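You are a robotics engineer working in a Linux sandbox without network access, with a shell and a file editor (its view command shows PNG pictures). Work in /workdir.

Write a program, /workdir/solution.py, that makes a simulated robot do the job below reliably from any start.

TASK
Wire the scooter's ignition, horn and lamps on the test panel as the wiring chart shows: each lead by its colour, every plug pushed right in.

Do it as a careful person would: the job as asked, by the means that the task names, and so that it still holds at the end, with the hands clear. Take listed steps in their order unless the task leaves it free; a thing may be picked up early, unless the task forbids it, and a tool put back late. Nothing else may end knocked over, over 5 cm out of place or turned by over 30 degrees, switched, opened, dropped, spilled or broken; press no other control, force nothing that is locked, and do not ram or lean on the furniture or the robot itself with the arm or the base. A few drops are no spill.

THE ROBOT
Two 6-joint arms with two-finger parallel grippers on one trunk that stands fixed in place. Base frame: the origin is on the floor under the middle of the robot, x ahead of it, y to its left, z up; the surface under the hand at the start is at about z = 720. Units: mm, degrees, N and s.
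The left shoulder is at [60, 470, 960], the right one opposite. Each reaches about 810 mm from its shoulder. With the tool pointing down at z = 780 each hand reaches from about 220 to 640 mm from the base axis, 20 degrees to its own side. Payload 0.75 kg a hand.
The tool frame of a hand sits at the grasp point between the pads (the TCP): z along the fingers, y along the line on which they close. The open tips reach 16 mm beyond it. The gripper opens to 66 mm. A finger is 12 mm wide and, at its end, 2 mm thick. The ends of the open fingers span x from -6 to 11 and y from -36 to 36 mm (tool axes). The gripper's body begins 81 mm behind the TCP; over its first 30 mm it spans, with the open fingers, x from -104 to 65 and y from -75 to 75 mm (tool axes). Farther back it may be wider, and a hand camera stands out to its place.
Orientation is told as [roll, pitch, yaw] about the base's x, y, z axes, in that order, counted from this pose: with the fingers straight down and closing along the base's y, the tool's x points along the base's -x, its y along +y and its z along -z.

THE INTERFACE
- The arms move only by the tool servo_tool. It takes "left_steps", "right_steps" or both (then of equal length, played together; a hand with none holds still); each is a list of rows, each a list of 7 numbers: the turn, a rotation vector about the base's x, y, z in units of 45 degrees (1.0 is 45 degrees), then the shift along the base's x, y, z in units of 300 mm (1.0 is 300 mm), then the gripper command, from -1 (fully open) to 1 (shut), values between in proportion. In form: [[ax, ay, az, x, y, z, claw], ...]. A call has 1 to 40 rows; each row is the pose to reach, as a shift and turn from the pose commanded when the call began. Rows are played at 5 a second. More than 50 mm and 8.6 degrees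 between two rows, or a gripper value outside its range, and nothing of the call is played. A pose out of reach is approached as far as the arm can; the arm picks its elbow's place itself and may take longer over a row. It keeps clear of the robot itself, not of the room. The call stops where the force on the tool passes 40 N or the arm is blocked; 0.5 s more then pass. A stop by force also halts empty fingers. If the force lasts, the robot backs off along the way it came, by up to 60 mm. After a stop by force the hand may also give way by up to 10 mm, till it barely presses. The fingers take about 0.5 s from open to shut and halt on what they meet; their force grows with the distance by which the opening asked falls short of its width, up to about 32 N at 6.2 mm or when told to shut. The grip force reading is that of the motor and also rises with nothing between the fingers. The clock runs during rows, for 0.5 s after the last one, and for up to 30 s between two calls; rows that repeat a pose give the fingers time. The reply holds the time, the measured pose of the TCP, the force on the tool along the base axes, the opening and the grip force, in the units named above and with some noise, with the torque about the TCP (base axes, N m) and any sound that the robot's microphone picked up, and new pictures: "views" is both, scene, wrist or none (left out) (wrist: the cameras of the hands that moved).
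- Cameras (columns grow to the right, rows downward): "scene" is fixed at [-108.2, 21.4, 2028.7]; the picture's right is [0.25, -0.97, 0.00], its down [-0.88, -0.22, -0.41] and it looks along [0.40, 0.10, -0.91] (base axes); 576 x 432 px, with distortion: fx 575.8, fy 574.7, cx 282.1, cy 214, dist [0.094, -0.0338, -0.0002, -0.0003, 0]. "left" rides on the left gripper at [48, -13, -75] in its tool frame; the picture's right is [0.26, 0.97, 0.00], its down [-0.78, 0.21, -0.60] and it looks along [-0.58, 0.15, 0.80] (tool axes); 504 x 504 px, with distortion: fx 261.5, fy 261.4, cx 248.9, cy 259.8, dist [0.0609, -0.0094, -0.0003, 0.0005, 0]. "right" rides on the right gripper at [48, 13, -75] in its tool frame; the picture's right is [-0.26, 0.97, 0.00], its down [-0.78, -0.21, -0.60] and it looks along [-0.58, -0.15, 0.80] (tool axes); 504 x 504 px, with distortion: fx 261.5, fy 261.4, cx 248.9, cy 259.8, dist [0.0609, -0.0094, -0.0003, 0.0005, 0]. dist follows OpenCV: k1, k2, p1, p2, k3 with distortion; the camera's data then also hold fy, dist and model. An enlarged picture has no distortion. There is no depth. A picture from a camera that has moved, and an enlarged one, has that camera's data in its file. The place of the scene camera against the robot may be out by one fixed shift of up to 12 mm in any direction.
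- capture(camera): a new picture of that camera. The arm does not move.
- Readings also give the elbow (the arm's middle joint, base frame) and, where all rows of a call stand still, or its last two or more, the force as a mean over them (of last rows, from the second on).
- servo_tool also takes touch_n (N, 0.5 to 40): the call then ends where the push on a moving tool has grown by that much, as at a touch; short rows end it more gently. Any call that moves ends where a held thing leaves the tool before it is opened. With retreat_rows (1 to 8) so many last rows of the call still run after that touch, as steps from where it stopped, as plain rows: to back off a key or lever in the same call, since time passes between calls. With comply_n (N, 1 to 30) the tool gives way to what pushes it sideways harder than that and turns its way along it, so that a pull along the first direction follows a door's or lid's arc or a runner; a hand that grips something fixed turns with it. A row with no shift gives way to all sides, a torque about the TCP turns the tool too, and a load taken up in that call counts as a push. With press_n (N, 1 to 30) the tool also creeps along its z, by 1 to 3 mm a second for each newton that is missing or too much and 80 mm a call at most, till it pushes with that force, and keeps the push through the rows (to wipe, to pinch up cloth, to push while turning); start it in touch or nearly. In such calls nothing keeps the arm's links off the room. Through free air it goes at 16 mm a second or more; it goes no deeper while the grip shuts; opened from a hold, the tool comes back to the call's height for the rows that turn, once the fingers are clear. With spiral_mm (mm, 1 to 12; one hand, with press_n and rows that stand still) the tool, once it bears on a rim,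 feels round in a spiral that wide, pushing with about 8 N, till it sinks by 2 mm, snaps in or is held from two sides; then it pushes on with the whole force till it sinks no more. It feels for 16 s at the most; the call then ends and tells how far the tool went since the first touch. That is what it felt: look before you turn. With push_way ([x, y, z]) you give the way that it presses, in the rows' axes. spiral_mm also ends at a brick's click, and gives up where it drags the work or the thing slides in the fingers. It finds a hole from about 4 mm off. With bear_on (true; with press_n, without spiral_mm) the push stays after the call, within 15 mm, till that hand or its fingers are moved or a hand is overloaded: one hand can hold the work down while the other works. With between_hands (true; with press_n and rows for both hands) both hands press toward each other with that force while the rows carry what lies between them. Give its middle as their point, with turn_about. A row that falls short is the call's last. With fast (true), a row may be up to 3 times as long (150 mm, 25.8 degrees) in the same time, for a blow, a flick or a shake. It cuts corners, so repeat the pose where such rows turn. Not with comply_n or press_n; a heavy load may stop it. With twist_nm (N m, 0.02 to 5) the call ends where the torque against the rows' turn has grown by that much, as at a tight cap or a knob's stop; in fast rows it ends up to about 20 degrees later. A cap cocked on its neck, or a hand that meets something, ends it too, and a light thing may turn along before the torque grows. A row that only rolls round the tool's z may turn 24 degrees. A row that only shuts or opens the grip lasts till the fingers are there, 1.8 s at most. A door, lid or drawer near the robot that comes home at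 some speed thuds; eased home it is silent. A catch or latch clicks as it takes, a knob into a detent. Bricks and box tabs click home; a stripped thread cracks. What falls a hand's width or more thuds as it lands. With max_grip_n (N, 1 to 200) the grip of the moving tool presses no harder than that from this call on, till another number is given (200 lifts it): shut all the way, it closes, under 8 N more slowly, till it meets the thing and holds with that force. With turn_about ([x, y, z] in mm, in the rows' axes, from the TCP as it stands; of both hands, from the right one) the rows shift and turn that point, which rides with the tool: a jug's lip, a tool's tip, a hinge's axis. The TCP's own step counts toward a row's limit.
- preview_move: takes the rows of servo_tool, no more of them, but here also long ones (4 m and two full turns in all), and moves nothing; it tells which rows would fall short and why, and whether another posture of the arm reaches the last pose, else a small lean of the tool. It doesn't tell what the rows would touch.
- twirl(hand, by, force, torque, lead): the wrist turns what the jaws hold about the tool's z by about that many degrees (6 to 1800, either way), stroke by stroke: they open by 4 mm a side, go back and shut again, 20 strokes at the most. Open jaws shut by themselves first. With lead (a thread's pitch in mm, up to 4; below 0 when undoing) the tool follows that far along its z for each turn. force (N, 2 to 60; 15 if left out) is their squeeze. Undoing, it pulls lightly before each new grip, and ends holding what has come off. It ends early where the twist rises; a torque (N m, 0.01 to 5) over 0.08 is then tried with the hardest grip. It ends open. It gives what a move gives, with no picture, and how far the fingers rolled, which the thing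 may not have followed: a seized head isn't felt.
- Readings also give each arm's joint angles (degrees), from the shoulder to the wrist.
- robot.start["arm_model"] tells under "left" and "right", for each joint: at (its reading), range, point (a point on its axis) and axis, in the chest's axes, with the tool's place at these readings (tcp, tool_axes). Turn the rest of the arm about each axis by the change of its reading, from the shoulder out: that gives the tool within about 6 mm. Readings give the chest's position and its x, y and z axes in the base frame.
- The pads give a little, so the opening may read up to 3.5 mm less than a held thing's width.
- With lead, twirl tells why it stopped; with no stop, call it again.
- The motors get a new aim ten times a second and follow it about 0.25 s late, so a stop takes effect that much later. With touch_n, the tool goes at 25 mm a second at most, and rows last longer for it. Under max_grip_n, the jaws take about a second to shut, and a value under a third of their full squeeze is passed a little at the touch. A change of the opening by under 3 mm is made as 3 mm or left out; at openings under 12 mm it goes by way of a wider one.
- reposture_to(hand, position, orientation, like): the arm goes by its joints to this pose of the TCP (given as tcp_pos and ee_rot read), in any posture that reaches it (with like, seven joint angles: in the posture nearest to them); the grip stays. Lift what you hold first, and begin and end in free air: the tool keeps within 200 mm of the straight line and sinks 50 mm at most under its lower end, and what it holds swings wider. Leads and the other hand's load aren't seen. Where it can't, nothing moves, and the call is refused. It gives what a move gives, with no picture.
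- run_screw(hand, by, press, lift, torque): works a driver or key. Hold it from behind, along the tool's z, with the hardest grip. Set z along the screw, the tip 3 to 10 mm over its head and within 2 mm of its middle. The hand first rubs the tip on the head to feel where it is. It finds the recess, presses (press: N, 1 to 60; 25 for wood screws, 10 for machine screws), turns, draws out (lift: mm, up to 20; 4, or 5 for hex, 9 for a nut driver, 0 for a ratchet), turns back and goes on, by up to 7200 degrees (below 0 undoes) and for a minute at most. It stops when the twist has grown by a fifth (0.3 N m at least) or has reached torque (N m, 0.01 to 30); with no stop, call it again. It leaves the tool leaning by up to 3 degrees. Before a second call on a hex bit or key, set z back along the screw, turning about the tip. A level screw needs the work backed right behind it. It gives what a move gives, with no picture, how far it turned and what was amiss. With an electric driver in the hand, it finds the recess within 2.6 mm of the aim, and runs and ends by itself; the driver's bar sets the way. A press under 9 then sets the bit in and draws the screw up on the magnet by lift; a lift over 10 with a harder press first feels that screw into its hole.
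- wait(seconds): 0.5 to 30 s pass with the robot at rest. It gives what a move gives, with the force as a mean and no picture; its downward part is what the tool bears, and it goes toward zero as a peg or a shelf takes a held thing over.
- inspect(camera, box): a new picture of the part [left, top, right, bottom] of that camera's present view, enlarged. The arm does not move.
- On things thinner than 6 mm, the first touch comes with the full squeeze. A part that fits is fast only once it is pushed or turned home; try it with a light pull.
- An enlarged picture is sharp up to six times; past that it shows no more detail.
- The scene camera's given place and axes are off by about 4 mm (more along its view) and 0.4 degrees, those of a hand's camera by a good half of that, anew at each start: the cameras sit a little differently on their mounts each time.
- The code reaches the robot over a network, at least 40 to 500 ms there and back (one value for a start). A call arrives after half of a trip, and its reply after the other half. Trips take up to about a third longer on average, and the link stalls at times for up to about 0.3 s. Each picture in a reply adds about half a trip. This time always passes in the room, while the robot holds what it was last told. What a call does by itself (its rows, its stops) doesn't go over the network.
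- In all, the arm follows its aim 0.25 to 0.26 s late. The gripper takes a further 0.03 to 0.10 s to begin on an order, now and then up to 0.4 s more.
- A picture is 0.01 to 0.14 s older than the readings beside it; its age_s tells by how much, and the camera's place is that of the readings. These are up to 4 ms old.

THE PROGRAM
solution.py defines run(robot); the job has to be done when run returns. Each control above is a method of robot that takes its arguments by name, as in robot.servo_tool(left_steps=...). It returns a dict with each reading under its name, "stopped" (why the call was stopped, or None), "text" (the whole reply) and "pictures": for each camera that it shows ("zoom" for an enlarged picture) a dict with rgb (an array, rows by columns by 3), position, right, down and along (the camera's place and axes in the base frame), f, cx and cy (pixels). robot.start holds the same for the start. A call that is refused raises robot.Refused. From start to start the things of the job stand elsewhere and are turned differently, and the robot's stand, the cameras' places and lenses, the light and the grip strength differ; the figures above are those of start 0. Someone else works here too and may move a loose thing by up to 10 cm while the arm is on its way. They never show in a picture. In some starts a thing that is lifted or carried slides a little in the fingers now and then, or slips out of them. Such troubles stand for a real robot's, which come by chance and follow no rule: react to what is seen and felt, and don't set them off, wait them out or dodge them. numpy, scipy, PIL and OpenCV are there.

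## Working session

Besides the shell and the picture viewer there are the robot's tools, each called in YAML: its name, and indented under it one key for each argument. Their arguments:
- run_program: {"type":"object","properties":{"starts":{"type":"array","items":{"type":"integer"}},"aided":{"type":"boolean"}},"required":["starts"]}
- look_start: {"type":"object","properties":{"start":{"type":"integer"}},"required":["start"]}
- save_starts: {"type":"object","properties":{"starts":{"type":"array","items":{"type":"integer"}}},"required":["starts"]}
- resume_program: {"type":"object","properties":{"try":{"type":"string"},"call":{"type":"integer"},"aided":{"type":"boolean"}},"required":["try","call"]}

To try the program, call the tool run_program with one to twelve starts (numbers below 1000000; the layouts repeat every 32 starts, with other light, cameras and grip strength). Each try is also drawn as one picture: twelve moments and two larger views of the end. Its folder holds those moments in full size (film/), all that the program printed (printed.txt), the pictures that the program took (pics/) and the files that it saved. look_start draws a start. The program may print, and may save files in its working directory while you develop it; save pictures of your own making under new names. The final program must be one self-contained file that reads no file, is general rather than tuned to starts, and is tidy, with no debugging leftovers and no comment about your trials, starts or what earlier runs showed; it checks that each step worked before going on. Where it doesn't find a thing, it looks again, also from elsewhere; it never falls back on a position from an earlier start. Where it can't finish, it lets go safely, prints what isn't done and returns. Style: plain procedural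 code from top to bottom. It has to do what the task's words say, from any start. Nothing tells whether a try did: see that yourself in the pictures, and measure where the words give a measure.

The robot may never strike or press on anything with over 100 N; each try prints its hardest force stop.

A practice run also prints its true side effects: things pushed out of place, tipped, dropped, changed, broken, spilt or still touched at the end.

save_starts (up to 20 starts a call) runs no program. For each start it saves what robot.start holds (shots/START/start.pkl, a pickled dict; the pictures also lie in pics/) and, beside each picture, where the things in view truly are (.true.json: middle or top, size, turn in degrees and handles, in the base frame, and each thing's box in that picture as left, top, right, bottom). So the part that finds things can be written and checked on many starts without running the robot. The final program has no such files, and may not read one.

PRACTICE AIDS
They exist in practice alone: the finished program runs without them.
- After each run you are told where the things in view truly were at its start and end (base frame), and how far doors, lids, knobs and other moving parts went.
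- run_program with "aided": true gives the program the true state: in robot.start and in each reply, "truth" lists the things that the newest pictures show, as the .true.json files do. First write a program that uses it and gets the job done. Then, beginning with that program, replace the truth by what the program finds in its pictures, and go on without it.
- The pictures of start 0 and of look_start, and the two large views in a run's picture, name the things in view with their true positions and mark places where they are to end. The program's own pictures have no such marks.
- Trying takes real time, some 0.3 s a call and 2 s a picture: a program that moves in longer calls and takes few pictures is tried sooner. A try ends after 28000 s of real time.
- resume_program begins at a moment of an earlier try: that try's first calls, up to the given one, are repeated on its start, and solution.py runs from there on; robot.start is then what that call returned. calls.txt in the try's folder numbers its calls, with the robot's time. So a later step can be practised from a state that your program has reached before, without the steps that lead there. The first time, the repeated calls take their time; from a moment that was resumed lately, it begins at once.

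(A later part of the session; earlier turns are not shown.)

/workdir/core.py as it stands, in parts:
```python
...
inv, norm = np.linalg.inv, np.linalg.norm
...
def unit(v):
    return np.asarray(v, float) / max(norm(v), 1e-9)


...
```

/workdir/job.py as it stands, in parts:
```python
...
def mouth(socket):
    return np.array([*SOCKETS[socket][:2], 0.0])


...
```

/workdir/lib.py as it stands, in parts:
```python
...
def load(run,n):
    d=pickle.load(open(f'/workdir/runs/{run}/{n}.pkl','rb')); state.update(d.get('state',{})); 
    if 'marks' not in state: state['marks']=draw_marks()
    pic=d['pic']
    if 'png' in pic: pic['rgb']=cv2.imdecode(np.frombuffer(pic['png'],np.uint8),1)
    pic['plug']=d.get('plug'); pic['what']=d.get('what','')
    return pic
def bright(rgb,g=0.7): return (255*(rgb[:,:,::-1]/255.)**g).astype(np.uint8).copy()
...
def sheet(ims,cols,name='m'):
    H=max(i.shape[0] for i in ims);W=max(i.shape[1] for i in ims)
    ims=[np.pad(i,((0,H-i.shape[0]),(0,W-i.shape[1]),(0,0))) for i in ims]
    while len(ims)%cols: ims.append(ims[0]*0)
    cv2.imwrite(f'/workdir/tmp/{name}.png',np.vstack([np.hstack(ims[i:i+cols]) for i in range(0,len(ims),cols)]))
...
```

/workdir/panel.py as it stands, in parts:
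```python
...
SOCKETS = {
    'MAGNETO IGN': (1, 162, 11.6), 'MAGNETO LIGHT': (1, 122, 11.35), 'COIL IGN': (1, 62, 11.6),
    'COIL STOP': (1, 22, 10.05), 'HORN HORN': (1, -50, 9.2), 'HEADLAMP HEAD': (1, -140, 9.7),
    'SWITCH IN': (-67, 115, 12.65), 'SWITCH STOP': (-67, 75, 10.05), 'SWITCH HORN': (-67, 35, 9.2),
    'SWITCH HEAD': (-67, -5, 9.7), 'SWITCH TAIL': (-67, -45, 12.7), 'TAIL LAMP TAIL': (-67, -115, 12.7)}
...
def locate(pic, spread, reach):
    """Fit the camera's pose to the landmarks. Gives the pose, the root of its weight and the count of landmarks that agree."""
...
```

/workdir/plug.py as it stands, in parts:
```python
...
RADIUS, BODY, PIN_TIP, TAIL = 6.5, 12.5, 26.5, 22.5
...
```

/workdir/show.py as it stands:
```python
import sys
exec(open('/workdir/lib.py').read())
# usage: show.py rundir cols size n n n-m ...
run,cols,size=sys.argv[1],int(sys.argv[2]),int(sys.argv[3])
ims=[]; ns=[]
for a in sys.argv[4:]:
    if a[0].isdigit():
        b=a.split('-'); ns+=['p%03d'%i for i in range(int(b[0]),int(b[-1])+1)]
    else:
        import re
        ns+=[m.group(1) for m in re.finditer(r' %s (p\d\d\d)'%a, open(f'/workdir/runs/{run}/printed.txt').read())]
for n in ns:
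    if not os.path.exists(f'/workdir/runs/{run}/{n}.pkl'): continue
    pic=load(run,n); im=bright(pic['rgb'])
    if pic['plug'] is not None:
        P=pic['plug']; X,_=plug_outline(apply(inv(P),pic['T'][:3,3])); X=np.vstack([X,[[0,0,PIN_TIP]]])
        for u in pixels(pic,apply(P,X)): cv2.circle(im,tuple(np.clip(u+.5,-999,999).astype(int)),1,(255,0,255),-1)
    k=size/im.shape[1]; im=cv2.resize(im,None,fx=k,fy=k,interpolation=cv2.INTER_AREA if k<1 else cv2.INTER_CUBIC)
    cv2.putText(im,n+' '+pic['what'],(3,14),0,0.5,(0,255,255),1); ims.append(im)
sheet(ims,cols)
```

View /workdir/runs/027_start30/film.png

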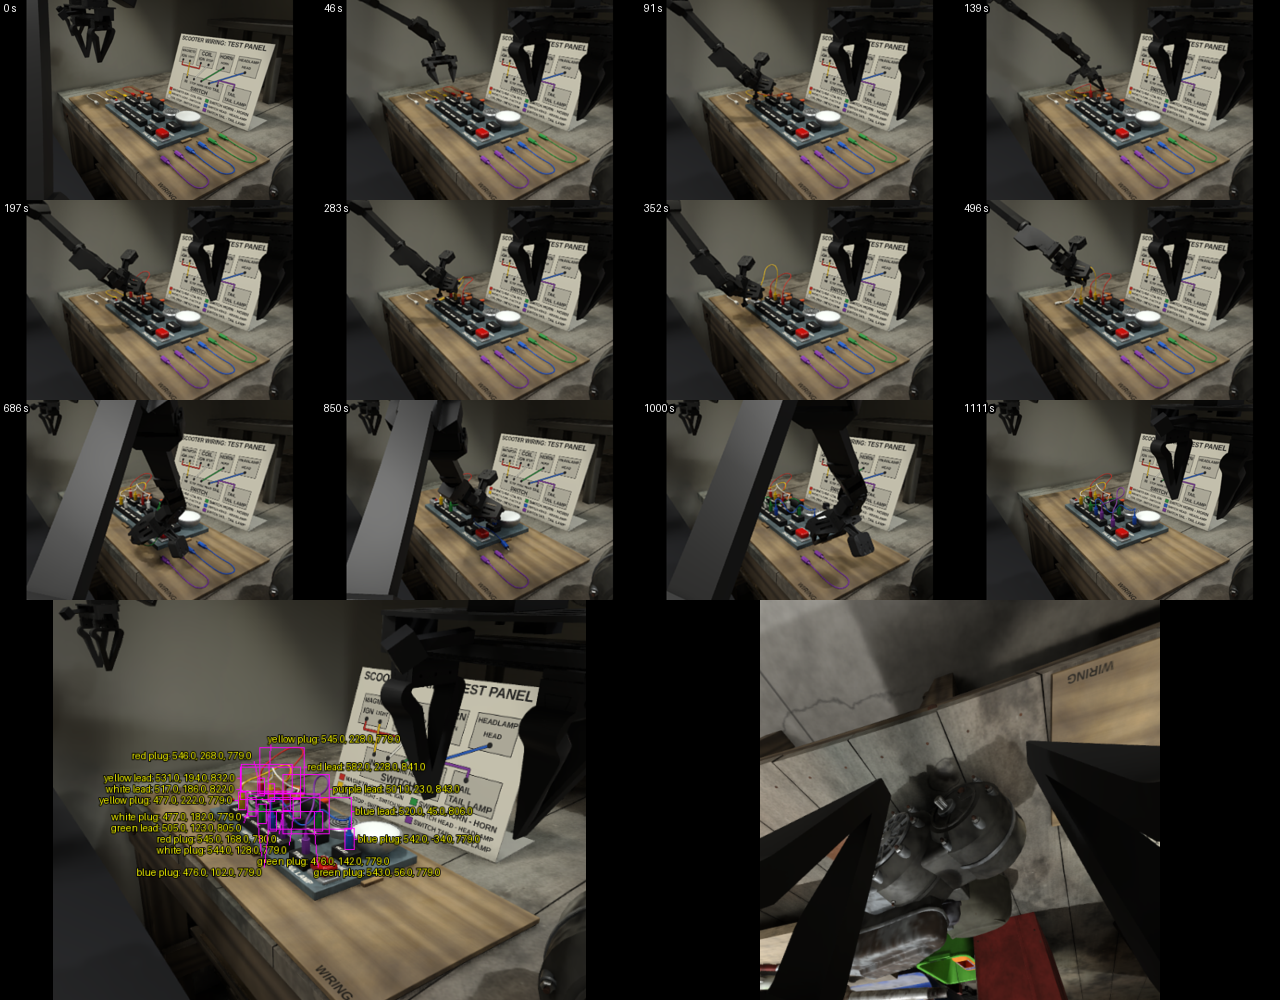

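```bash
cd /workdir; python3 -c "
import json;c=json.load(open('centres.json'))
print(sorted([(int(k),[round(x) for x in v]) for k,v in c.items()]))"; awk '$1>385 && $1<450' runs/027_start30/printed.txt | cut -c1-230; echo; awk '$1>780 && $1<853' runs/027_start30/printed.txt | cut -c1-230;  echo; awk '$1>640 && $1<712' runs/027_start5/printed.txt | cut -c1-230
```

```text
[(0, [399, 127]), (1, [541, 147]), (2, [490, 91]), (3, [396, 81]), (4, [436, 136]), (5, [385, 132]), (6, [444, 183]), (7, [433, 134]), (8, [393, 106]), (9, [484, 92]), (10, [446, 173]), (11, [444, 99]), (12, [394, 100]), (13, [541, 97]), (14, [389, 145]), (15, [445, 107]), (16, [493, 88]), (17, [489, 47]), (18, [440, 141]), (19, [441, 169]), (20, [487, 106]), (21, [496, 127]), (22, [437, 127]), (23, [386, 163]), (24, [441, 73]), (25, [433, 66]), (26, [439, 127]), (27, [485, 81]), (28, [490, 85]), (29, [437, 117]), (30, [546, 104]), (31, [495, 85])]
 386.3 l plug p064 white 0.99 0.88 [-69.6 252.8 -27.3] [-0.00 -1.00 -0.03] | -68 268 24 q 4 34 104 -47 55 -56 g 31.9
 388.3 l plug p065 white 0.98 0.90 [-69.8 252.5 -28.3] [-0.00 -1.00 -0.02] | -72 262 -11 q 3 39 104 -51 52 -50 g 31.9
 392.4 l down  [-0.05 0.32 -0.04 0.74 -0.34 -0.07] | -69 262 -19 q 4 41 104 -53 52 -49 g 31.9
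 395.6 l plug p066 white 0.84 0.81 [-67.0 254.1 0.2] [-0.00 -1.00 -0.02] | -67 263 10 q 4 37 104 -51 54 -53 g 12.6
 395.6 l held  True [0.7 0.1 13.5] 50.34 | -67 263 10 q 4 37 104 -51 54 -53 g 12.6
 395.6 l insertion  0.00 25 | -67 263 10 q 4 37 104 -51 54 -53 g 12.6
 401.6 l plug p067 white 0.09 0.71 [-65.8 79.4 47.3] [-0.03 -0.01 -1.00] | -76 75 57 q -53 37 98 65 54 -123 g 12.6
 401.6 l held  True [0.2 0.2 14.6] 51.74 | -76 75 57 q -53 37 98 65 54 -123 g 12.6
 403.2 l over p068 9 | -78 72 43 q -54 39 98 67 54 -127 g 12.6
 403.2 l plug p069 white 0.11 0.59 [-70.1 75.1 34.3] [-0.14 -0.08 -0.99] | -78 72 43 q -54 39 98 67 54 -127 g 12.6
 403.2 l held  True [1.5 -0.2 12.4] 60.19 | -78 72 43 q -54 39 98 67 54 -127 g 12.6
 411.6 l enter  [0.6 -0.2 4.5] [-0.1 -0.1 1.8] [0.78 -0.69 0.05] [1.8 -1.0 -0.1] [3.5 -0.7 -0.4] | -68 72 35 q -53 42 95 68 55 -127 g 12.6
 413.5 l plug p070 white 0.21 0.67 [-59.1 72.9 38.9] [-0.06 0.02 -1.00] | -68 69 47 q -53 40 95 66 56 -125 g 12.6
 413.5 l held  True [0.6 -0.1 13.0] 54.23 | -68 69 47 q -53 40 95 66 56 -125 g 12.6
 413.5 l insertion  0.50 25 | -68 69 47 q -53 40 95 66 56 -125 g 12.6
 416.6 l plug p071 white 0.07 0.70 [-68.1 73.3 48.7] [-0.01 -0.00 -1.00] | -77 69 57 q -55 38 98 69 57 -131 g 12.6
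 416.6 l held  True [0.6 -0.1 13.0] 54.48 | -77 69 57 q -55 38 98 69 57 -131 g 12.6
 419.3 l over p072 10 | -78 72 43 q -55 40 98 70 57 -133 g 12.6
 419.3 l plug p073 white 0.14 0.67 [-69.4 76.0 35.4] [0.01 0.01 -1.00] | -78 72 43 q -55 40 98 70 57 -133 g 12.6
 419.3 l held  True [0.8 -0.2 12.6] 53.38 | -78 72 43 q -55 40 98 70 57 -133 g 12.6
 426.6 l enter  [-1.1 1.0 5.8] [0.7 -0.3 3.4] [1.3 -0.6 -0.4] [1.4 -0.7 -0.5] [3.2 0.2 -0.8] | -73 70 33 q -55 43 96 71 58 -132 g 12.6
 428.4 l plug p074 white 0.22 0.71 [-63.4 71.6 41.1] [-0.06 -0.01 -1.00] | -73 67 49 q -55 41 96 69 58 -131 g 12.6
 428.4 l held  True [0.6 -0.2 12.7] 58.54 | -73 67 49 q -55 41 96 69 58 -131 g 12.6
 428.4 l insertion  1.17 25 | -73 67 49 q -55 41 96 69 58 -131 g 12.6
 430.3 l plug p075 white 0.06 0.66 [-66.6 74.1 48.0] [0.00 0.00 -1.00] | -76 70 55 q -56 40 98 73 60 -135 g 12.6
 430.3 l held  True [0.4 -0.1 12.9] 58.22 | -76 70 55 q -56 40 98 73 60 -135 g 12.6
 432.9 l over p076 10 | -78 73 43 q -56 42 98 73 60 -136 g 12.6
 432.9 l plug p077 white 0.06 0.66 [-68.7 77.5 35.7] [-0.02 -0.00 -1.00] | -78 73 43 q -56 42 98 73 60 -136 g 12.6
 432.9 l held  True [0.4 -0.0 13.0] 59.54 | -78 73 43 q -56 42 98 73 60 -136 g 12.6
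 440.9 l enter  [0.3 -0.9 4.9] [0.2 -0.8 2.1] [0.39 -0.80 -0.50] [0.71 -0.83 -0.65] [3.6 0.9 -1.3] | -71 71 32 q -55 44 96 74 60 -136 g 12.6
 443.2 l pushed  4 [8.8 3.2 -4.2] 17  | -68 73 29 q -55 45 95 75 60 -136 g 12.6
 444.2 l plug p078 white 0.58 0.78 [-57.9 77.3 24.4] [-0.34 -0.15 -0.93] | -67 73 29 q -55 45 95 75 60 -136 g 12.6
 444.2 l held  True [-0.7 -0.4 11.3] 81.25 | -67 73 29 q -55 45 95 75 60 -136 g 12.6
 447.9 l plug p079 white 0.70 0.80 [-56.5 77.6 36.0] [-0.31 -0.14 -0.94] | -67 72 41 q -55 43 95 74 60 -134 g 12.6
 447.9 l held  True [-1.9 0.1 13.2] 78.51 | -67 72 41 q -55 43 95 74 60 -134 g 12.6
 447.9 l insertion  inf 0 | -67 72 41 q -55 43 95 74 60 -134 g 12.6
 447.9 l rest  2.54 50 ([-150.0 160.0 -28.5], -105.00) | -67 72 41 q -55 43 95 74 60 -134 g 12.6

 781.2 r down  [-0.1 0.1 -0.1 0.2 1.2 0.5] | 22 -261 -19 q 22 58 63 39 53 92 g 31.7
 784.4 r plug p134 blue 0.80 0.91 [19.1 -253.9 -2.4] [-0.00 1.00 -0.02] | 19 -262 7 q 22 54 64 38 56 95 g 12.6
 784.4 r held  True [1.4 0.2 11.9] 56.13 | 19 -262 7 q 22 54 64 38 56 95 g 12.6
 784.4 r insertion  0.61 15 | 19 -262 7 q 22 54 64 38 56 95 g 12.6
 792.2 r plug p135 blue 0.67 0.78 [7.4 -138.3 53.0] [-0.05 -0.01 -1.00] | -1 -141 61 q 50 48 77 -78 28 100 g 12.4
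 792.2 r held  True [1.2 0.2 12.1] 56.66 | -1 -141 61 q 50 48 77 -78 28 100 g 12.4
 794.0 r over p136 3 | -9 -145 42 q 51 49 80 -88 31 112 g 12.4
 794.0 r plug p137 blue 0.72 0.75 [-0.4 -142.3 34.5] [-0.01 -0.01 -1.00] | -9 -145 42 q 51 49 80 -88 31 112 g 12.4
 794.0 r held  True [1.2 0.1 12.2] 56.77 | -9 -145 42 q 51 49 80 -88 31 112 g 12.4
 800.2 r enter  [-1.9 -2.4 4.5] [-0.1 -0.9 3.3] [-0.45 0.37 -0.65] [0.40 0.63 -0.92] [1.4 1.3 -1.1] | -7 -141 33 q 52 51 78 -89 31 113 g 12.6
 802.5 r pushed  4 [5.2 2.0 -1.9] 12  | -3 -140 32 q 51 52 77 -89 31 112 g 12.6
 803.6 r plug p138 blue 0.83 0.80 [6.3 -136.2 25.0] [-0.18 -0.09 -0.98] | -3 -139 32 q 51 52 76 -89 31 112 g 12.6
 803.6 r held  True [0.8 0.2 11.7] 68.71 | -3 -139 32 q 51 52 76 -89 31 112 g 12.6
 805.8 r plug p139 blue 0.83 0.80 [6.3 -135.9 38.0] [-0.18 -0.09 -0.98] | -3 -138 45 q 51 51 77 -86 31 108 g 12.6
 805.8 r held  True [0.6 0.1 12.0] 67.75 | -3 -138 45 q 51 51 77 -86 31 108 g 12.6
 805.8 r insertion  inf 0 | -3 -138 45 q 51 51 77 -86 31 108 g 12.6
 805.8 r rest  4.55 50 ([-150.0 -160.0 -28.5], 105.00) | -3 -138 45 q 51 51 77 -86 31 108 g 12.6
 812.5 r plug p140 blue 0.95 0.82 [-151.9 -160.8 -3.4] [-0.25 0.97 -0.04] | -151 -165 8 q 45 43 82 24 48 109 g 12.6
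 812.5 r held  True [0.7 0.1 11.8] 67.65 | -151 -165 8 q 45 43 82 24 48 109 g 12.6
 819.8 r down  [0.01 0.29 -0.04 0.55 -0.45 0.12] | -148 -170 -21 q 38 47 90 60 44 69 g 15.8
 823.0 r plug p141 blue 0.87 0.86 [-150.3 -157.1 -0.9] [-0.26 0.97 -0.00] | -147 -168 7 q 38 44 90 57 45 74 g 12.6
 823.0 r held  True [3.4 0.2 13.0] 49.73 | -147 -168 7 q 38 44 90 57 45 74 g 12.6
 823.0 r insertion  0.60 15 | -147 -168 7 q 38 44 90 57 45 74 g 12.6
 828.9 r plug p142 blue 0.55 0.75 [-0.2 -142.4 43.9] [0.00 -0.02 -1.00] | -7 -144 55 q 50 48 74 -60 30 82 g 12.6
 828.9 r held  True [3.5 0.3 12.5] 47.71 | -7 -144 55 q 50 48 74 -60 30 82 g 12.6
 830.4 r over p143 3 | -5 -143 47 q 50 49 74 -61 30 85 g 12.6
 830.4 r plug p144 blue 0.61 0.80 [2.1 -140.8 36.0] [-0.04 -0.01 -1.00] | -5 -143 47 q 50 49 74 -61 30 85 g 12.6
 830.4 r held  True [3.3 0.1 13.3] 50.22 | -5 -143 47 q 50 49 74 -61 30 85 g 12.6
 840.7 r enter  [0.8 2.2 4.4] [-0.3 0.2 2.3] [-0.8 -0.9 -1.0] [-0.4 -1.0 -2.9] [0.5 -0.2 -4.8] | -5 -142 33 q 50 51 72 -62 30 86 g 12.6
 852.1 r pushed  4 [0.7 -0.3 -7.6] 13  9 [0.9 -0.5 -7.7] 18  13 [0.8 -0.5 -8.0] 22  17 [-1.8 -1.6 -15.1] 20 * 20 [-1.6 -1.3 -15.4] 21 * | -6 -142 23 q 50 52 72 -62 30 86 g 12.6

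 643.9 r plug p129 blue 0.29 0.73 [-64.5 -6.1 43.2] [-0.01 -0.05 -1.00] | -64 -13 52 q 56 49 72 62 33 -79 g 12.8
 643.9 r held  True [1.4 0.0 10.8] 49.76 | -64 -13 52 q 56 49 72 62 33 -79 g 12.8
 645.2 r over p130 14 | -66 -11 45 q 56 49 74 71 33 -88 g 12.8
 645.2 r plug p131 blue 0.31 0.75 [-67.0 -4.1 36.9] [-0.01 -0.00 -1.00] | -66 -11 45 q 56 49 74 71 33 -88 g 12.8
 645.2 r held  True [1.5 0.1 10.8] 49.71 | -66 -11 45 q 56 49 74 71 33 -88 g 12.8
 653.1 r enter  [0.3 -1.5 1.1] [0.8 0.4 3.8] [1.0 1.0 2.4] [0.8 1.3 -0.1] [1.8 3.5 -0.2] | -64 -9 34 q 56 51 72 72 33 -90 g 12.8
 654.9 r plug p132 blue 0.30 0.78 [-64.9 -1.2 39.6] [-0.02 -0.01 -1.00] | -64 -8 48 q 56 50 72 69 33 -87 g 12.8
 654.9 r held  True [1.5 0.1 10.7] 49.90 | -64 -8 48 q 56 50 72 69 33 -87 g 12.8
 654.9 r insertion  2.25 95 | -64 -8 48 q 56 50 72 69 33 -87 g 12.8
 656.7 r plug p133 blue 0.28 0.79 [-67.5 -4.7 48.9] [-0.00 -0.00 -1.00] | -67 -12 57 q 56 48 74 69 33 -88 g 12.8
 656.7 r held  True [1.5 0.1 10.7] 49.88 | -67 -12 57 q 56 48 74 69 33 -88 g 12.8
 658.2 r over p134 14 | -68 -13 43 q 56 49 74 71 33 -90 g 12.8
 658.2 r plug p135 blue 0.27 0.77 [-69.0 -6.0 35.2] [-0.00 -0.01 -1.00] | -68 -13 43 q 56 49 74 71 33 -90 g 12.8
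 658.2 r held  True [1.6 0.1 10.5] 49.73 | -68 -13 43 q 56 49 74 71 33 -90 g 12.8
 664.1 r enter  [-1.0 -1.9 3.4] [-0.3 -0.7 4.5] [0.19 -0.46 -0.95] [0.28 -0.10 -0.96] [0.6 1.2 -1.2] | -65 -11 33 q 56 51 73 71 33 -90 g 12.8
 666.5 r pushed  4 [-0.7 5.5 -5.8] 13  | -67 -6 29 q 56 52 72 72 33 -90 g 12.8
 667.5 r plug p136 blue 0.64 0.79 [-66.5 0.7 21.6] [-0.01 -0.24 -0.97] | -66 -6 29 q 56 52 71 71 33 -90 g 12.8
 667.5 r held  True [0.8 0.0 9.9] 63.19 | -66 -6 29 q 56 52 71 71 33 -90 g 12.8
 669.6 r plug p137 blue 0.68 0.77 [-67.3 0.3 32.0] [-0.01 -0.23 -0.97] | -66 -7 39 q 56 51 71 68 33 -87 g 12.8
 669.6 r held  True [0.9 0.0 9.9] 62.13 | -66 -7 39 q 56 51 71 68 33 -87 g 12.8
 669.6 r insertion  6.97 55 | -66 -7 39 q 56 51 71 68 33 -87 g 12.8
 678.2 r plug p138 blue 0.53 0.80 [-65.0 -0.8 52.8] [0.03 -0.02 -1.00] | -70 -8 58 q 69 45 88 -134 22 145 g 12.8
 678.2 r held  True [0.9 0.1 10.0] 62.32 | -70 -8 58 q 69 45 88 -134 22 145 g 12.8
 679.9 r over p139 14 | -73 -13 43 q 69 47 90 -141 23 154 g 12.8
 679.9 r plug p140 blue 0.75 0.86 [-68.4 -6.6 37.0] [-0.00 0.00 -1.00] | -73 -13 42 q 69 47 90 -141 23 154 g 12.8
 679.9 r held  True [0.9 0.1 9.9] 62.66 | -73 -13 42 q 69 47 90 -141 23 154 g 12.8
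 685.9 r enter  [-1.1 -1.9 4.8] [0.0 -0.8 2.7] [0.93 -0.19 -0.02] [1.3 1.0 -0.2] [1.4 1.9 -0.3] | -69 -9 32 q 68 49 88 -141 23 154 g 12.8
 687.8 r plug p141 blue 0.57 0.82 [-64.6 -0.2 39.6] [-0.01 -0.01 -1.00] | -69 -7 45 q 68 47 87 -137 21 150 g 12.8
 687.8 r held  True [0.9 0.1 10.0] 62.64 | -69 -7 45 q 68 47 87 -137 21 150 g 12.8
 687.8 r insertion  7.24 55 | -69 -7 45 q 68 47 87 -137 21 150 g 12.8
 689.5 r plug p142 blue 0.61 0.83 [-69.1 -4.8 48.0] [0.01 0.01 -1.00] | -74 -12 53 q 69 45 90 -140 22 152 g 12.8
 689.5 r held  True [0.8 0.1 10.0] 62.09 | -74 -12 53 q 69 45 90 -140 22 152 g 12.8
 691.0 r over p143 11 | -74 -14 41 q 69 47 90 -140 23 153 g 12.8
 691.0 r plug p144 blue 0.61 0.86 [-68.8 -6.7 36.0] [-0.01 -0.01 -1.00] | -73 -14 41 q 69 47 90 -140 23 153 g 12.8
 691.0 r held  True [0.9 0.1 9.9] 62.70 | -73 -14 41 q 69 47 90 -140 23 153 g 12.8
 696.8 r enter  [-1.6 0.3 7.2] [-0.8 -0.0 3.5] [0.44 -0.41 -0.79] [0.5 1.3 -1.4] [1.1 2.0 -1.6] | -71 -11 30 q 69 49 88 -139 23 152 g 12.8
 710.2 r pushed  4 [2.1 3.5 -2.2] 13  9 [0.4 1.5 -7.2] 13  13 [-1.3 -1.1 -13.2] 12  17 [-1.4 -1.4 -13.4] 15  20 [-1.6 -1.4 -13.9] 20  22 [-1.5 -1.3 -14.3] 22 * | -73 -13 18 q 69 50 88 -140 23 154 g 12.8
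```

```bash
cd /workdir; grep -h " enter " runs/027_start30/printed.txt runs/027_start5/printed.txt | cut -c1-170; ls runs/027_start30 | head -5; du -sh runs; df -h /workdir | tail -1
```

```text
  91.7 l enter  [-1.1 2.9 7.7] [-1.2 2.7 5.3] [-0.6 0.0 2.9] [-0.8 -0.1 -1.7] [0.0 0.3 -3.5] | -11 156 33 q -40 40 101 81 46 -129 g 12.6
 158.1 l enter  [-1.2 0.2 2.7] [-0.7 -0.3 2.5] [1.2 -0.2 -0.4] [1.5 -0.2 -1.2] [1.7 -0.5 -1.2] | -7 58 34 q -48 46 90 82 48 -126 g 12.6
 236.3 l enter  [-0.4 0.3 6.3] [-1.2 1.1 2.5] [-0.4 -0.3 2.9] [-0.36 -0.30 -0.43] [0.3 -0.1 -3.1] | -10 118 33 q -42 39 101 85 41 -128 g 12.6
 355.1 l enter  [0.6 -2.2 12.0] [-0.1 -2.9 8.2] [-0.2 0.1 2.8] [-1.1 2.3 -0.8] [0.0 -0.2 -4.6] | -77 110 30 q -53 41 105 81 57 -142 g 12.6
 411.6 l enter  [0.6 -0.2 4.5] [-0.1 -0.1 1.8] [0.78 -0.69 0.05] [1.8 -1.0 -0.1] [3.5 -0.7 -0.4] | -68 72 35 q -53 42 95 68 55 -127 g 12.6
 426.6 l enter  [-1.1 1.0 5.8] [0.7 -0.3 3.4] [1.3 -0.6 -0.4] [1.4 -0.7 -0.5] [3.2 0.2 -0.8] | -73 70 33 q -55 43 96 71 58 -132 g 12.6
 440.9 l enter  [0.3 -0.9 4.9] [0.2 -0.8 2.1] [0.39 -0.80 -0.50] [0.71 -0.83 -0.65] [3.6 0.9 -1.3] | -71 71 32 q -55 44 96 74 60 -136 g 12.6
 508.7 l enter  [-0.4 -0.5 5.1] [-0.3 -0.5 4.9] [-0.5 -0.2 3.9] [-1.3 1.2 -1.2] [-0.7 -0.1 -3.7] | -74 72 33 q -53 40 96 64 52 -126 g 12.6
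 559.6 l enter  [-1.1 1.0 2.4] [-0.9 1.0 1.8] [-0.0 0.4 2.3] [-0.6 0.2 -1.3] [-0.1 -0.0 -3.6] | -9 19 32 q -52 50 86 88 50 -130 g 12.6
 617.8 r enter  [-0.2 -1.9 6.4] [-0.7 -0.5 3.2] [0.1 -0.1 -1.2] [0.5 0.1 -1.3] [2.5 0.6 -3.2] | -7 -54 33 q 54 63 50 -49 31 66 g 12.4
 747.4 r enter  [-0.8 -2.1 3.4] [0.3 -0.8 3.7] [0.15 -0.84 -0.89] [1.0 0.4 -1.1] [2.2 1.6 -1.2] | -71 31 33 q 59 65 52 -84 14 94 g 12.6
 800.2 r enter  [-1.9 -2.4 4.5] [-0.1 -0.9 3.3] [-0.45 0.37 -0.65] [0.40 0.63 -0.92] [1.4 1.3 -1.1] | -7 -141 33 q 52 51 78 -89 31 113 g 12.6
 840.7 r enter  [0.8 2.2 4.4] [-0.3 0.2 2.3] [-0.8 -0.9 -1.0] [-0.4 -1.0 -2.9] [0.5 -0.2 -4.8] | -5 -142 33 q 50 51 72 -62 30 86 g 12.6
 971.2 r enter  [0.3 -0.9 2.4] [-0.1 -0.3 1.7] [-0.3 -0.0 -1.2] [-0.1 0.0 -1.3] [1.3 0.8 -1.3] | -74 -9 33 q 62 61 61 -89 29 108 g 12.6
1023.4 r enter  [-0.9 -1.6 5.6] [-0.7 0.1 3.5] [-0.5 0.4 -1.1] [0.9 0.7 -1.1] [2.5 1.2 -1.4] | -74 -117 34 q 58 47 87 -98 33 124 g 12.6
1091.6 r enter  [-1.3 -1.4 1.3] [-0.4 0.3 2.4] [-0.59 -0.13 -0.46] [0.1 -0.5 -2.0] [2.1 0.2 -2.0] | -72 -47 32 q 61 58 60 -58 37 86 g 12.6
  95.6 l enter  [0.2 0.5 7.2] [0.5 0.2 3.5] [-0.1 -0.6 -1.6] [0.4 0.2 -2.6] [0.5 0.5 -5.3] | -6 155 31 q -58 32 119 70 60 -143 g 12.5
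 170.5 l enter  [-1.7 1.2 5.4] [-1.3 1.9 3.3] [-0.1 -0.6 2.0] [0.3 0.7 -1.2] [0.1 0.4 -3.4] | -9 57 32 q -66 36 109 72 58 -136 g 12.5
 238.8 l enter  [-0.4 0.7 6.4] [-0.0 0.1 4.2] [0.13 -0.82 -0.72] [0.4 -0.6 -1.6] [2.6 -0.2 -2.1] | -6 118 34 q -60 28 128 91 49 -145 g 12.5
 288.6 l enter  [0.6 1.1 11.2] [-1.4 2.0 6.0] [-0.4 0.7 3.5] [0.25 0.04 -0.43] [-0.2 0.6 -3.3] | -71 107 34 q -67 38 104 47 78 -149 g 12.5
 343.8 l enter  [-0.6 -0.1 5.8] [0.4 -1.8 3.6] [0.2 -0.8 1.9] [-0.4 0.6 -1.7] [-0.1 0.6 -3.5] | -72 66 34 q -69 43 94 45 83 -146 g 12.2
 400.3 l enter  [-1.1 -0.5 5.9] [-0.8 -1.5 4.6] [-0.1 -0.7 4.1] [-0.4 0.5 -2.2] [-0.4 0.3 -3.6] | -10 18 32 q -70 41 103 78 63 -136 g 12.8
 456.7 r enter  [0.4 1.3 2.7] [0.7 2.3 4.6] [-0.4 -0.3 3.6] [-0.21 -0.94 0.41] [-0.8 0.3 -3.3] | -9 -54 33 q 67 50 75 -65 35 94 g 12.8
 524.1 r enter  [-2.5 -0.1 0.8] [1.0 1.6 4.7] [0.8 0.7 2.5] [-1.2 -0.6 -3.0] [-1.1 -0.1 -7.5] | -69 34 30 q 72 57 58 -38 30 58 g 12.5
 575.3 r enter  [-0.1 0.7 5.9] [-0.7 0.1 3.9] [-1.1 -0.3 -1.0] [-0.6 0.8 -2.6] [-0.5 1.0 -4.3] | -9 -143 30 q 64 40 103 -105 35 135 g 12.5
 653.1 r enter  [0.3 -1.5 1.1] [0.8 0.4 3.8] [1.0 1.0 2.4] [0.8 1.3 -0.1] [1.8 3.5 -0.2] | -64 -9 34 q 56 51 72 72 33 -90 g 12.8
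 664.1 r enter  [-1.0 -1.9 3.4] [-0.3 -0.7 4.5] [0.19 -0.46 -0.95] [0.28 -0.10 -0.96] [0.6 1.2 -1.2] | -65 -11 33 q 56 51 73 71 33 -90 g 12.8
 685.9 r enter  [-1.1 -1.9 4.8] [0.0 -0.8 2.7] [0.93 -0.19 -0.02] [1.3 1.0 -0.2] [1.4 1.9 -0.3] | -69 -9 32 q 68 49 88 -141 23 154 g 12.8
 696.8 r enter  [-1.6 0.3 7.2] [-0.8 -0.0 3.5] [0.44 -0.41 -0.79] [0.5 1.3 -1.4] [1.1 2.0 -1.6] | -71 -11 30 q 69 49 88 -139 23 152 g 12.8
 776.7 r enter  [-1.1 -2.0 1.6] [-0.2 0.3 2.7] [-0.1 0.6 -1.1] [-0.0 1.1 -1.3] [-0.1 1.8 -1.4] | -66 -124 33 q 47 39 105 112 39 -139 g 12.8
 829.8 r enter  [-1.9 -0.0 2.2] [-0.8 1.3 3.7] [0.3 -0.3 2.8] [-1.3 -0.4 -2.4] [-1.3 0.6 -4.3] | -68 -55 32 q 54 44 90 96 29 -118 g 12.8
COIL_IGN.pkl
COIL_STOP.pkl
HEADLAMP_HEAD.pkl
HORN_HORN.pkl
MAGNETO_IGN.pkl
1.4G	runs
/dev/vda        252G  3.0G   79G   4% /
```

```bash
cd /workdir; python3 show.py 027_start5 4 400 130-132 134-136 139-141 143-145
```

```text
(no output)
```

View /workdir/tmp/m.png

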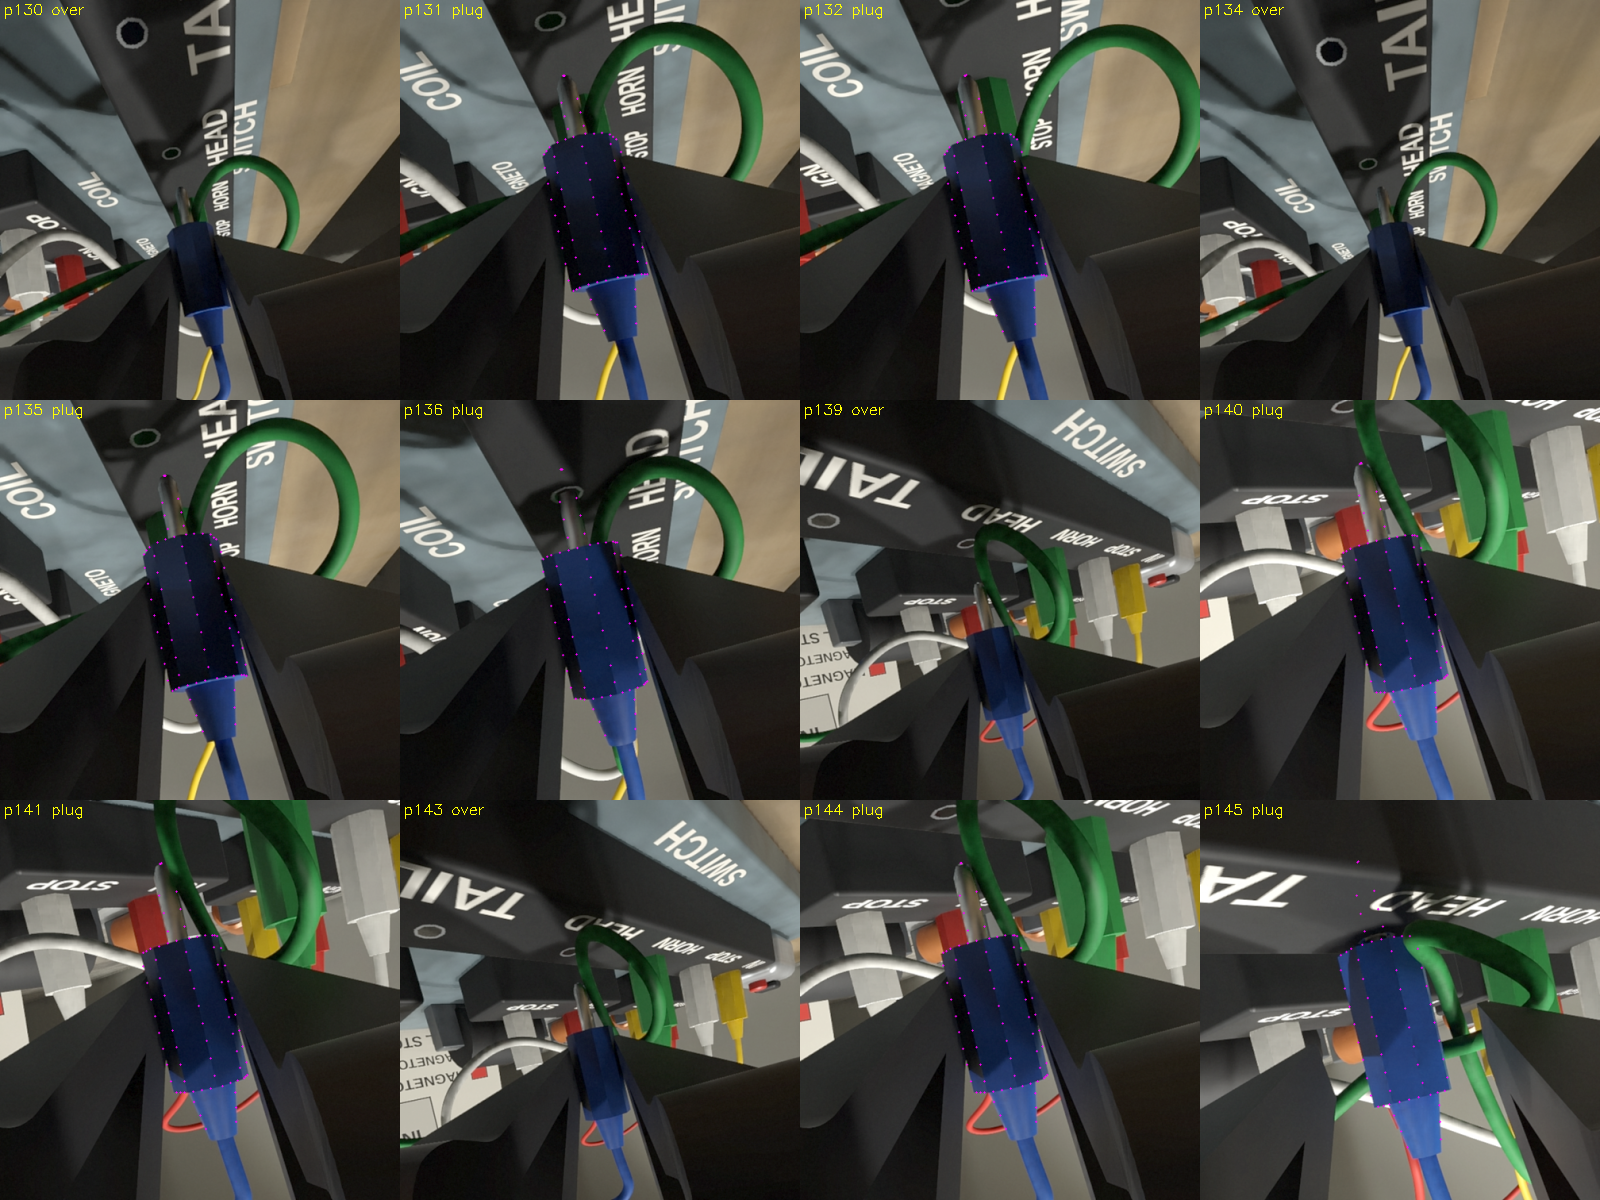

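```bash
cd /workdir; cat > t21.py <<'EOF'
import sys,re
exec(open('/workdir/lib.py').read())
ims=[]
for run in sys.argv[2:]:
    ns=[m.group(1) for m in re.finditer(r' scene (p\d\d\d)', open(f'/workdir/runs/{run}/printed.txt').read())]
    for i in eval(sys.argv[1]):
        pic=load(run,ns[i]); im=bright(pic['rgb'],0.6); h,w=im.shape[:2]
        ims.append(cv2.resize(im,(640,480),interpolation=cv2.INTER_CUBIC))
sheet(ims,3)
EOF
python3 t21.py "[6,7,9]" 027_start5 027_start30
```

```text
(no output)
```

View /workdir/tmp/m.png

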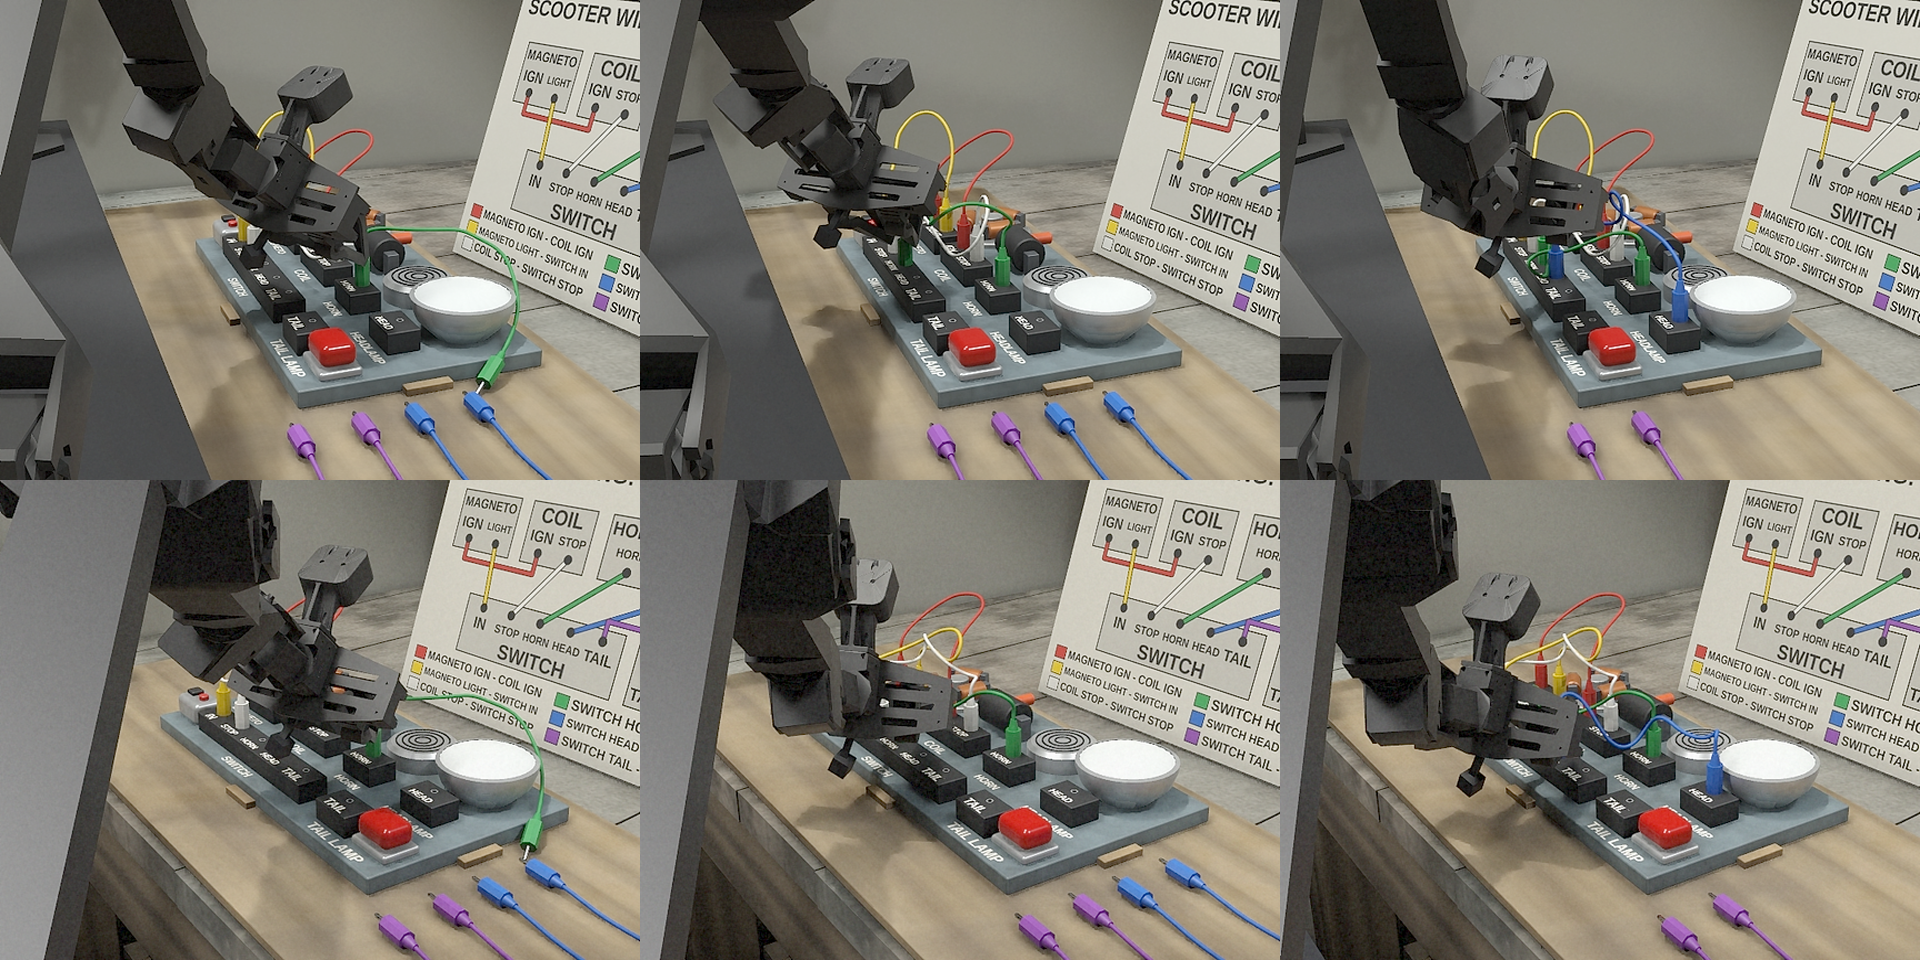

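```bash
cd /workdir; cat > t22.py <<'EOF'
import sys,re
exec(open('/workdir/lib.py').read())
for run in sys.argv[1:]:
    lines=open(f'/workdir/runs/{run}/printed.txt').read().split('\n')
    for a,b in zip(lines,lines[1:]):
        if ' short ' in b:
            n=re.search(r'(p\d\d\d)',a).group(1); pic=load(run,n); P=pic['plug']
            sock=min(SOCKETS,key=lambda s:norm(mouth(s)[:2]-P[:2,3]))
            def h(T,P):
                o=T[:3,3]; r=unit(P[:3,3]-o); t=(mouth(sock)-o)[:2]@r[:2]/(r[:2]@r[:2]); p=o+t*r
                return p[2]-BODY, norm((p-mouth(sock))[:2]), np.degrees(np.arcsin(-r[2]))
            T,w,k=locate(pic,np.diag([.3,.3,.3,1,1,1])**2,6)
            s='%s %-15s raw %.2f  ray %.2f lat %.1f el %.0f'%(n,sock,P[2,3]-BODY,*h(pic['T'],P))
            if T is not None:
                P2=T@inv(pic['T'])@P; s+='  | marks %d raw %.2f ray %.2f lat %.1f'%(k,P2[2,3]-BODY,*h(T,P2)[:2])
            print(s, a.split()[6])
EOF
python3 t22.py 027_start5 027_start30
```

```text
p023 MAGNETO IGN     raw 3.99  ray 4.14 lat 0.5 el 14 0.70
p024 MAGNETO IGN     raw -0.63  ray -0.28 lat 0.8 el 28 0.75
p035 COIL IGN        raw 3.88  ray 3.89 lat 1.1 el 18 0.77
p036 COIL IGN        raw -0.49  ray -0.28 lat 0.3 el 29 0.76
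p047 MAGNETO LIGHT   raw -0.23  ray -0.25 lat 0.9 el 14  | marks 2 raw -0.46 ray -0.42 lat 0.5 0.81
p057 SWITCH IN       raw -0.43  ray -0.38 lat 0.6 el 17  | marks 6 raw -0.45 ray -0.30 lat 0.2 0.83
p069 SWITCH STOP     raw 0.44  ray 0.04 lat 0.6 el 16  | marks 6 raw 0.31 ray -0.07 lat 0.5 0.66
p085 COIL STOP       raw 0.18  ray 0.07 lat 0.7 el 11 0.79
p096 HORN HORN       raw -0.05  ray -0.10 lat 0.2 el 21 0.84
p108 SWITCH HORN     raw -0.71  ray -0.72 lat 0.1 el 25  | marks 3 raw -0.41 ray -0.41 lat 0.0 0.66
p119 HEADLAMP HEAD   raw 0.08  ray 0.01 lat 0.2 el 12  | marks 2 raw -0.17 ray -0.28 lat 0.1 0.81
p145 SWITCH HEAD     raw 2.19  ray 2.18 lat 0.7 el 7  | marks 5 raw 1.90 ray 1.92 lat 0.2 0.76
p146 SWITCH HEAD     raw -0.04  ray -0.28 lat 0.5 el 21  | marks 5 raw -0.05 ray -0.18 lat 0.1 0.72
p157 TAIL LAMP TAIL  raw -0.11  ray -0.16 lat 0.3 el 12  | marks 6 raw -0.04 ray -0.16 lat 0.2 0.75
p169 SWITCH TAIL     raw 0.24  ray 0.05 lat 0.3 el 19  | marks 8 raw -0.17 ray -0.25 lat 0.2 0.69
p021 MAGNETO IGN     raw -0.66  ray -0.41 lat 0.0 el 17 0.81
p032 COIL IGN        raw 2.26  ray 2.17 lat 0.4 el 11  | marks 2 raw 1.95 ray 1.89 lat 0.2 0.77
p033 COIL IGN        raw 0.67  ray 0.63 lat 0.3 el 25 0.69
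p045 MAGNETO LIGHT   raw 3.62  ray 3.80 lat 0.2 el 17  | marks 2 raw 3.35 ray 3.45 lat 0.3 0.80
p046 MAGNETO LIGHT   raw 1.73  ray 2.18 lat 0.6 el 28  | marks 2 raw 1.37 ray 1.72 lat 0.3 0.79
p047 MAGNETO LIGHT   raw 1.08  ray 0.94 lat 0.3 el 28  | marks 2 raw 0.80 ray 0.85 lat 0.1 0.80
p048 MAGNETO LIGHT   raw 0.05  ray -0.21 lat 0.8 el 28  | marks 2 raw -0.16 ray -0.18 lat 0.2 0.80
p058 SWITCH IN       raw -0.44  ray -0.39 lat 0.2 el 10  | marks 3 raw -0.28 ray -0.23 lat 0.2 0.65
p087 SWITCH STOP     raw 0.22  ray 0.08 lat 0.1 el 23 0.76
p097 COIL STOP       raw -0.49  ray -0.54 lat 0.0 el 10  | marks 2 raw -0.31 ray -0.34 lat 0.3 0.71
p108 HORN HORN       raw -0.21  ray -0.44 lat 0.4 el 18  | marks 2 raw -0.05 ray -0.26 lat 0.2 0.75
p127 SWITCH HORN     raw -0.18  ray -0.24 lat 0.1 el 9  | marks 5 raw -0.16 ray -0.22 lat 0.0 0.81
p145 HEADLAMP HEAD   raw -0.01  ray 0.01 lat 0.5 el 22  | marks 2 raw -0.04 ray -0.19 lat 0.4 0.87
p166 SWITCH HEAD     raw -0.26  ray -0.31 lat 0.0 el 5  | marks 2 raw -0.16 ray -0.21 lat 0.0 0.72
p177 TAIL LAMP TAIL  raw -0.18  ray -0.29 lat 0.6 el 11  | marks 5 raw -0.14 ray -0.21 lat 0.2 0.84
p190 SWITCH TAIL     raw -0.37  ray -0.34 lat 0.3 el 19  | marks 2 raw -0.06 ray -0.22 lat 0.0 0.79
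```

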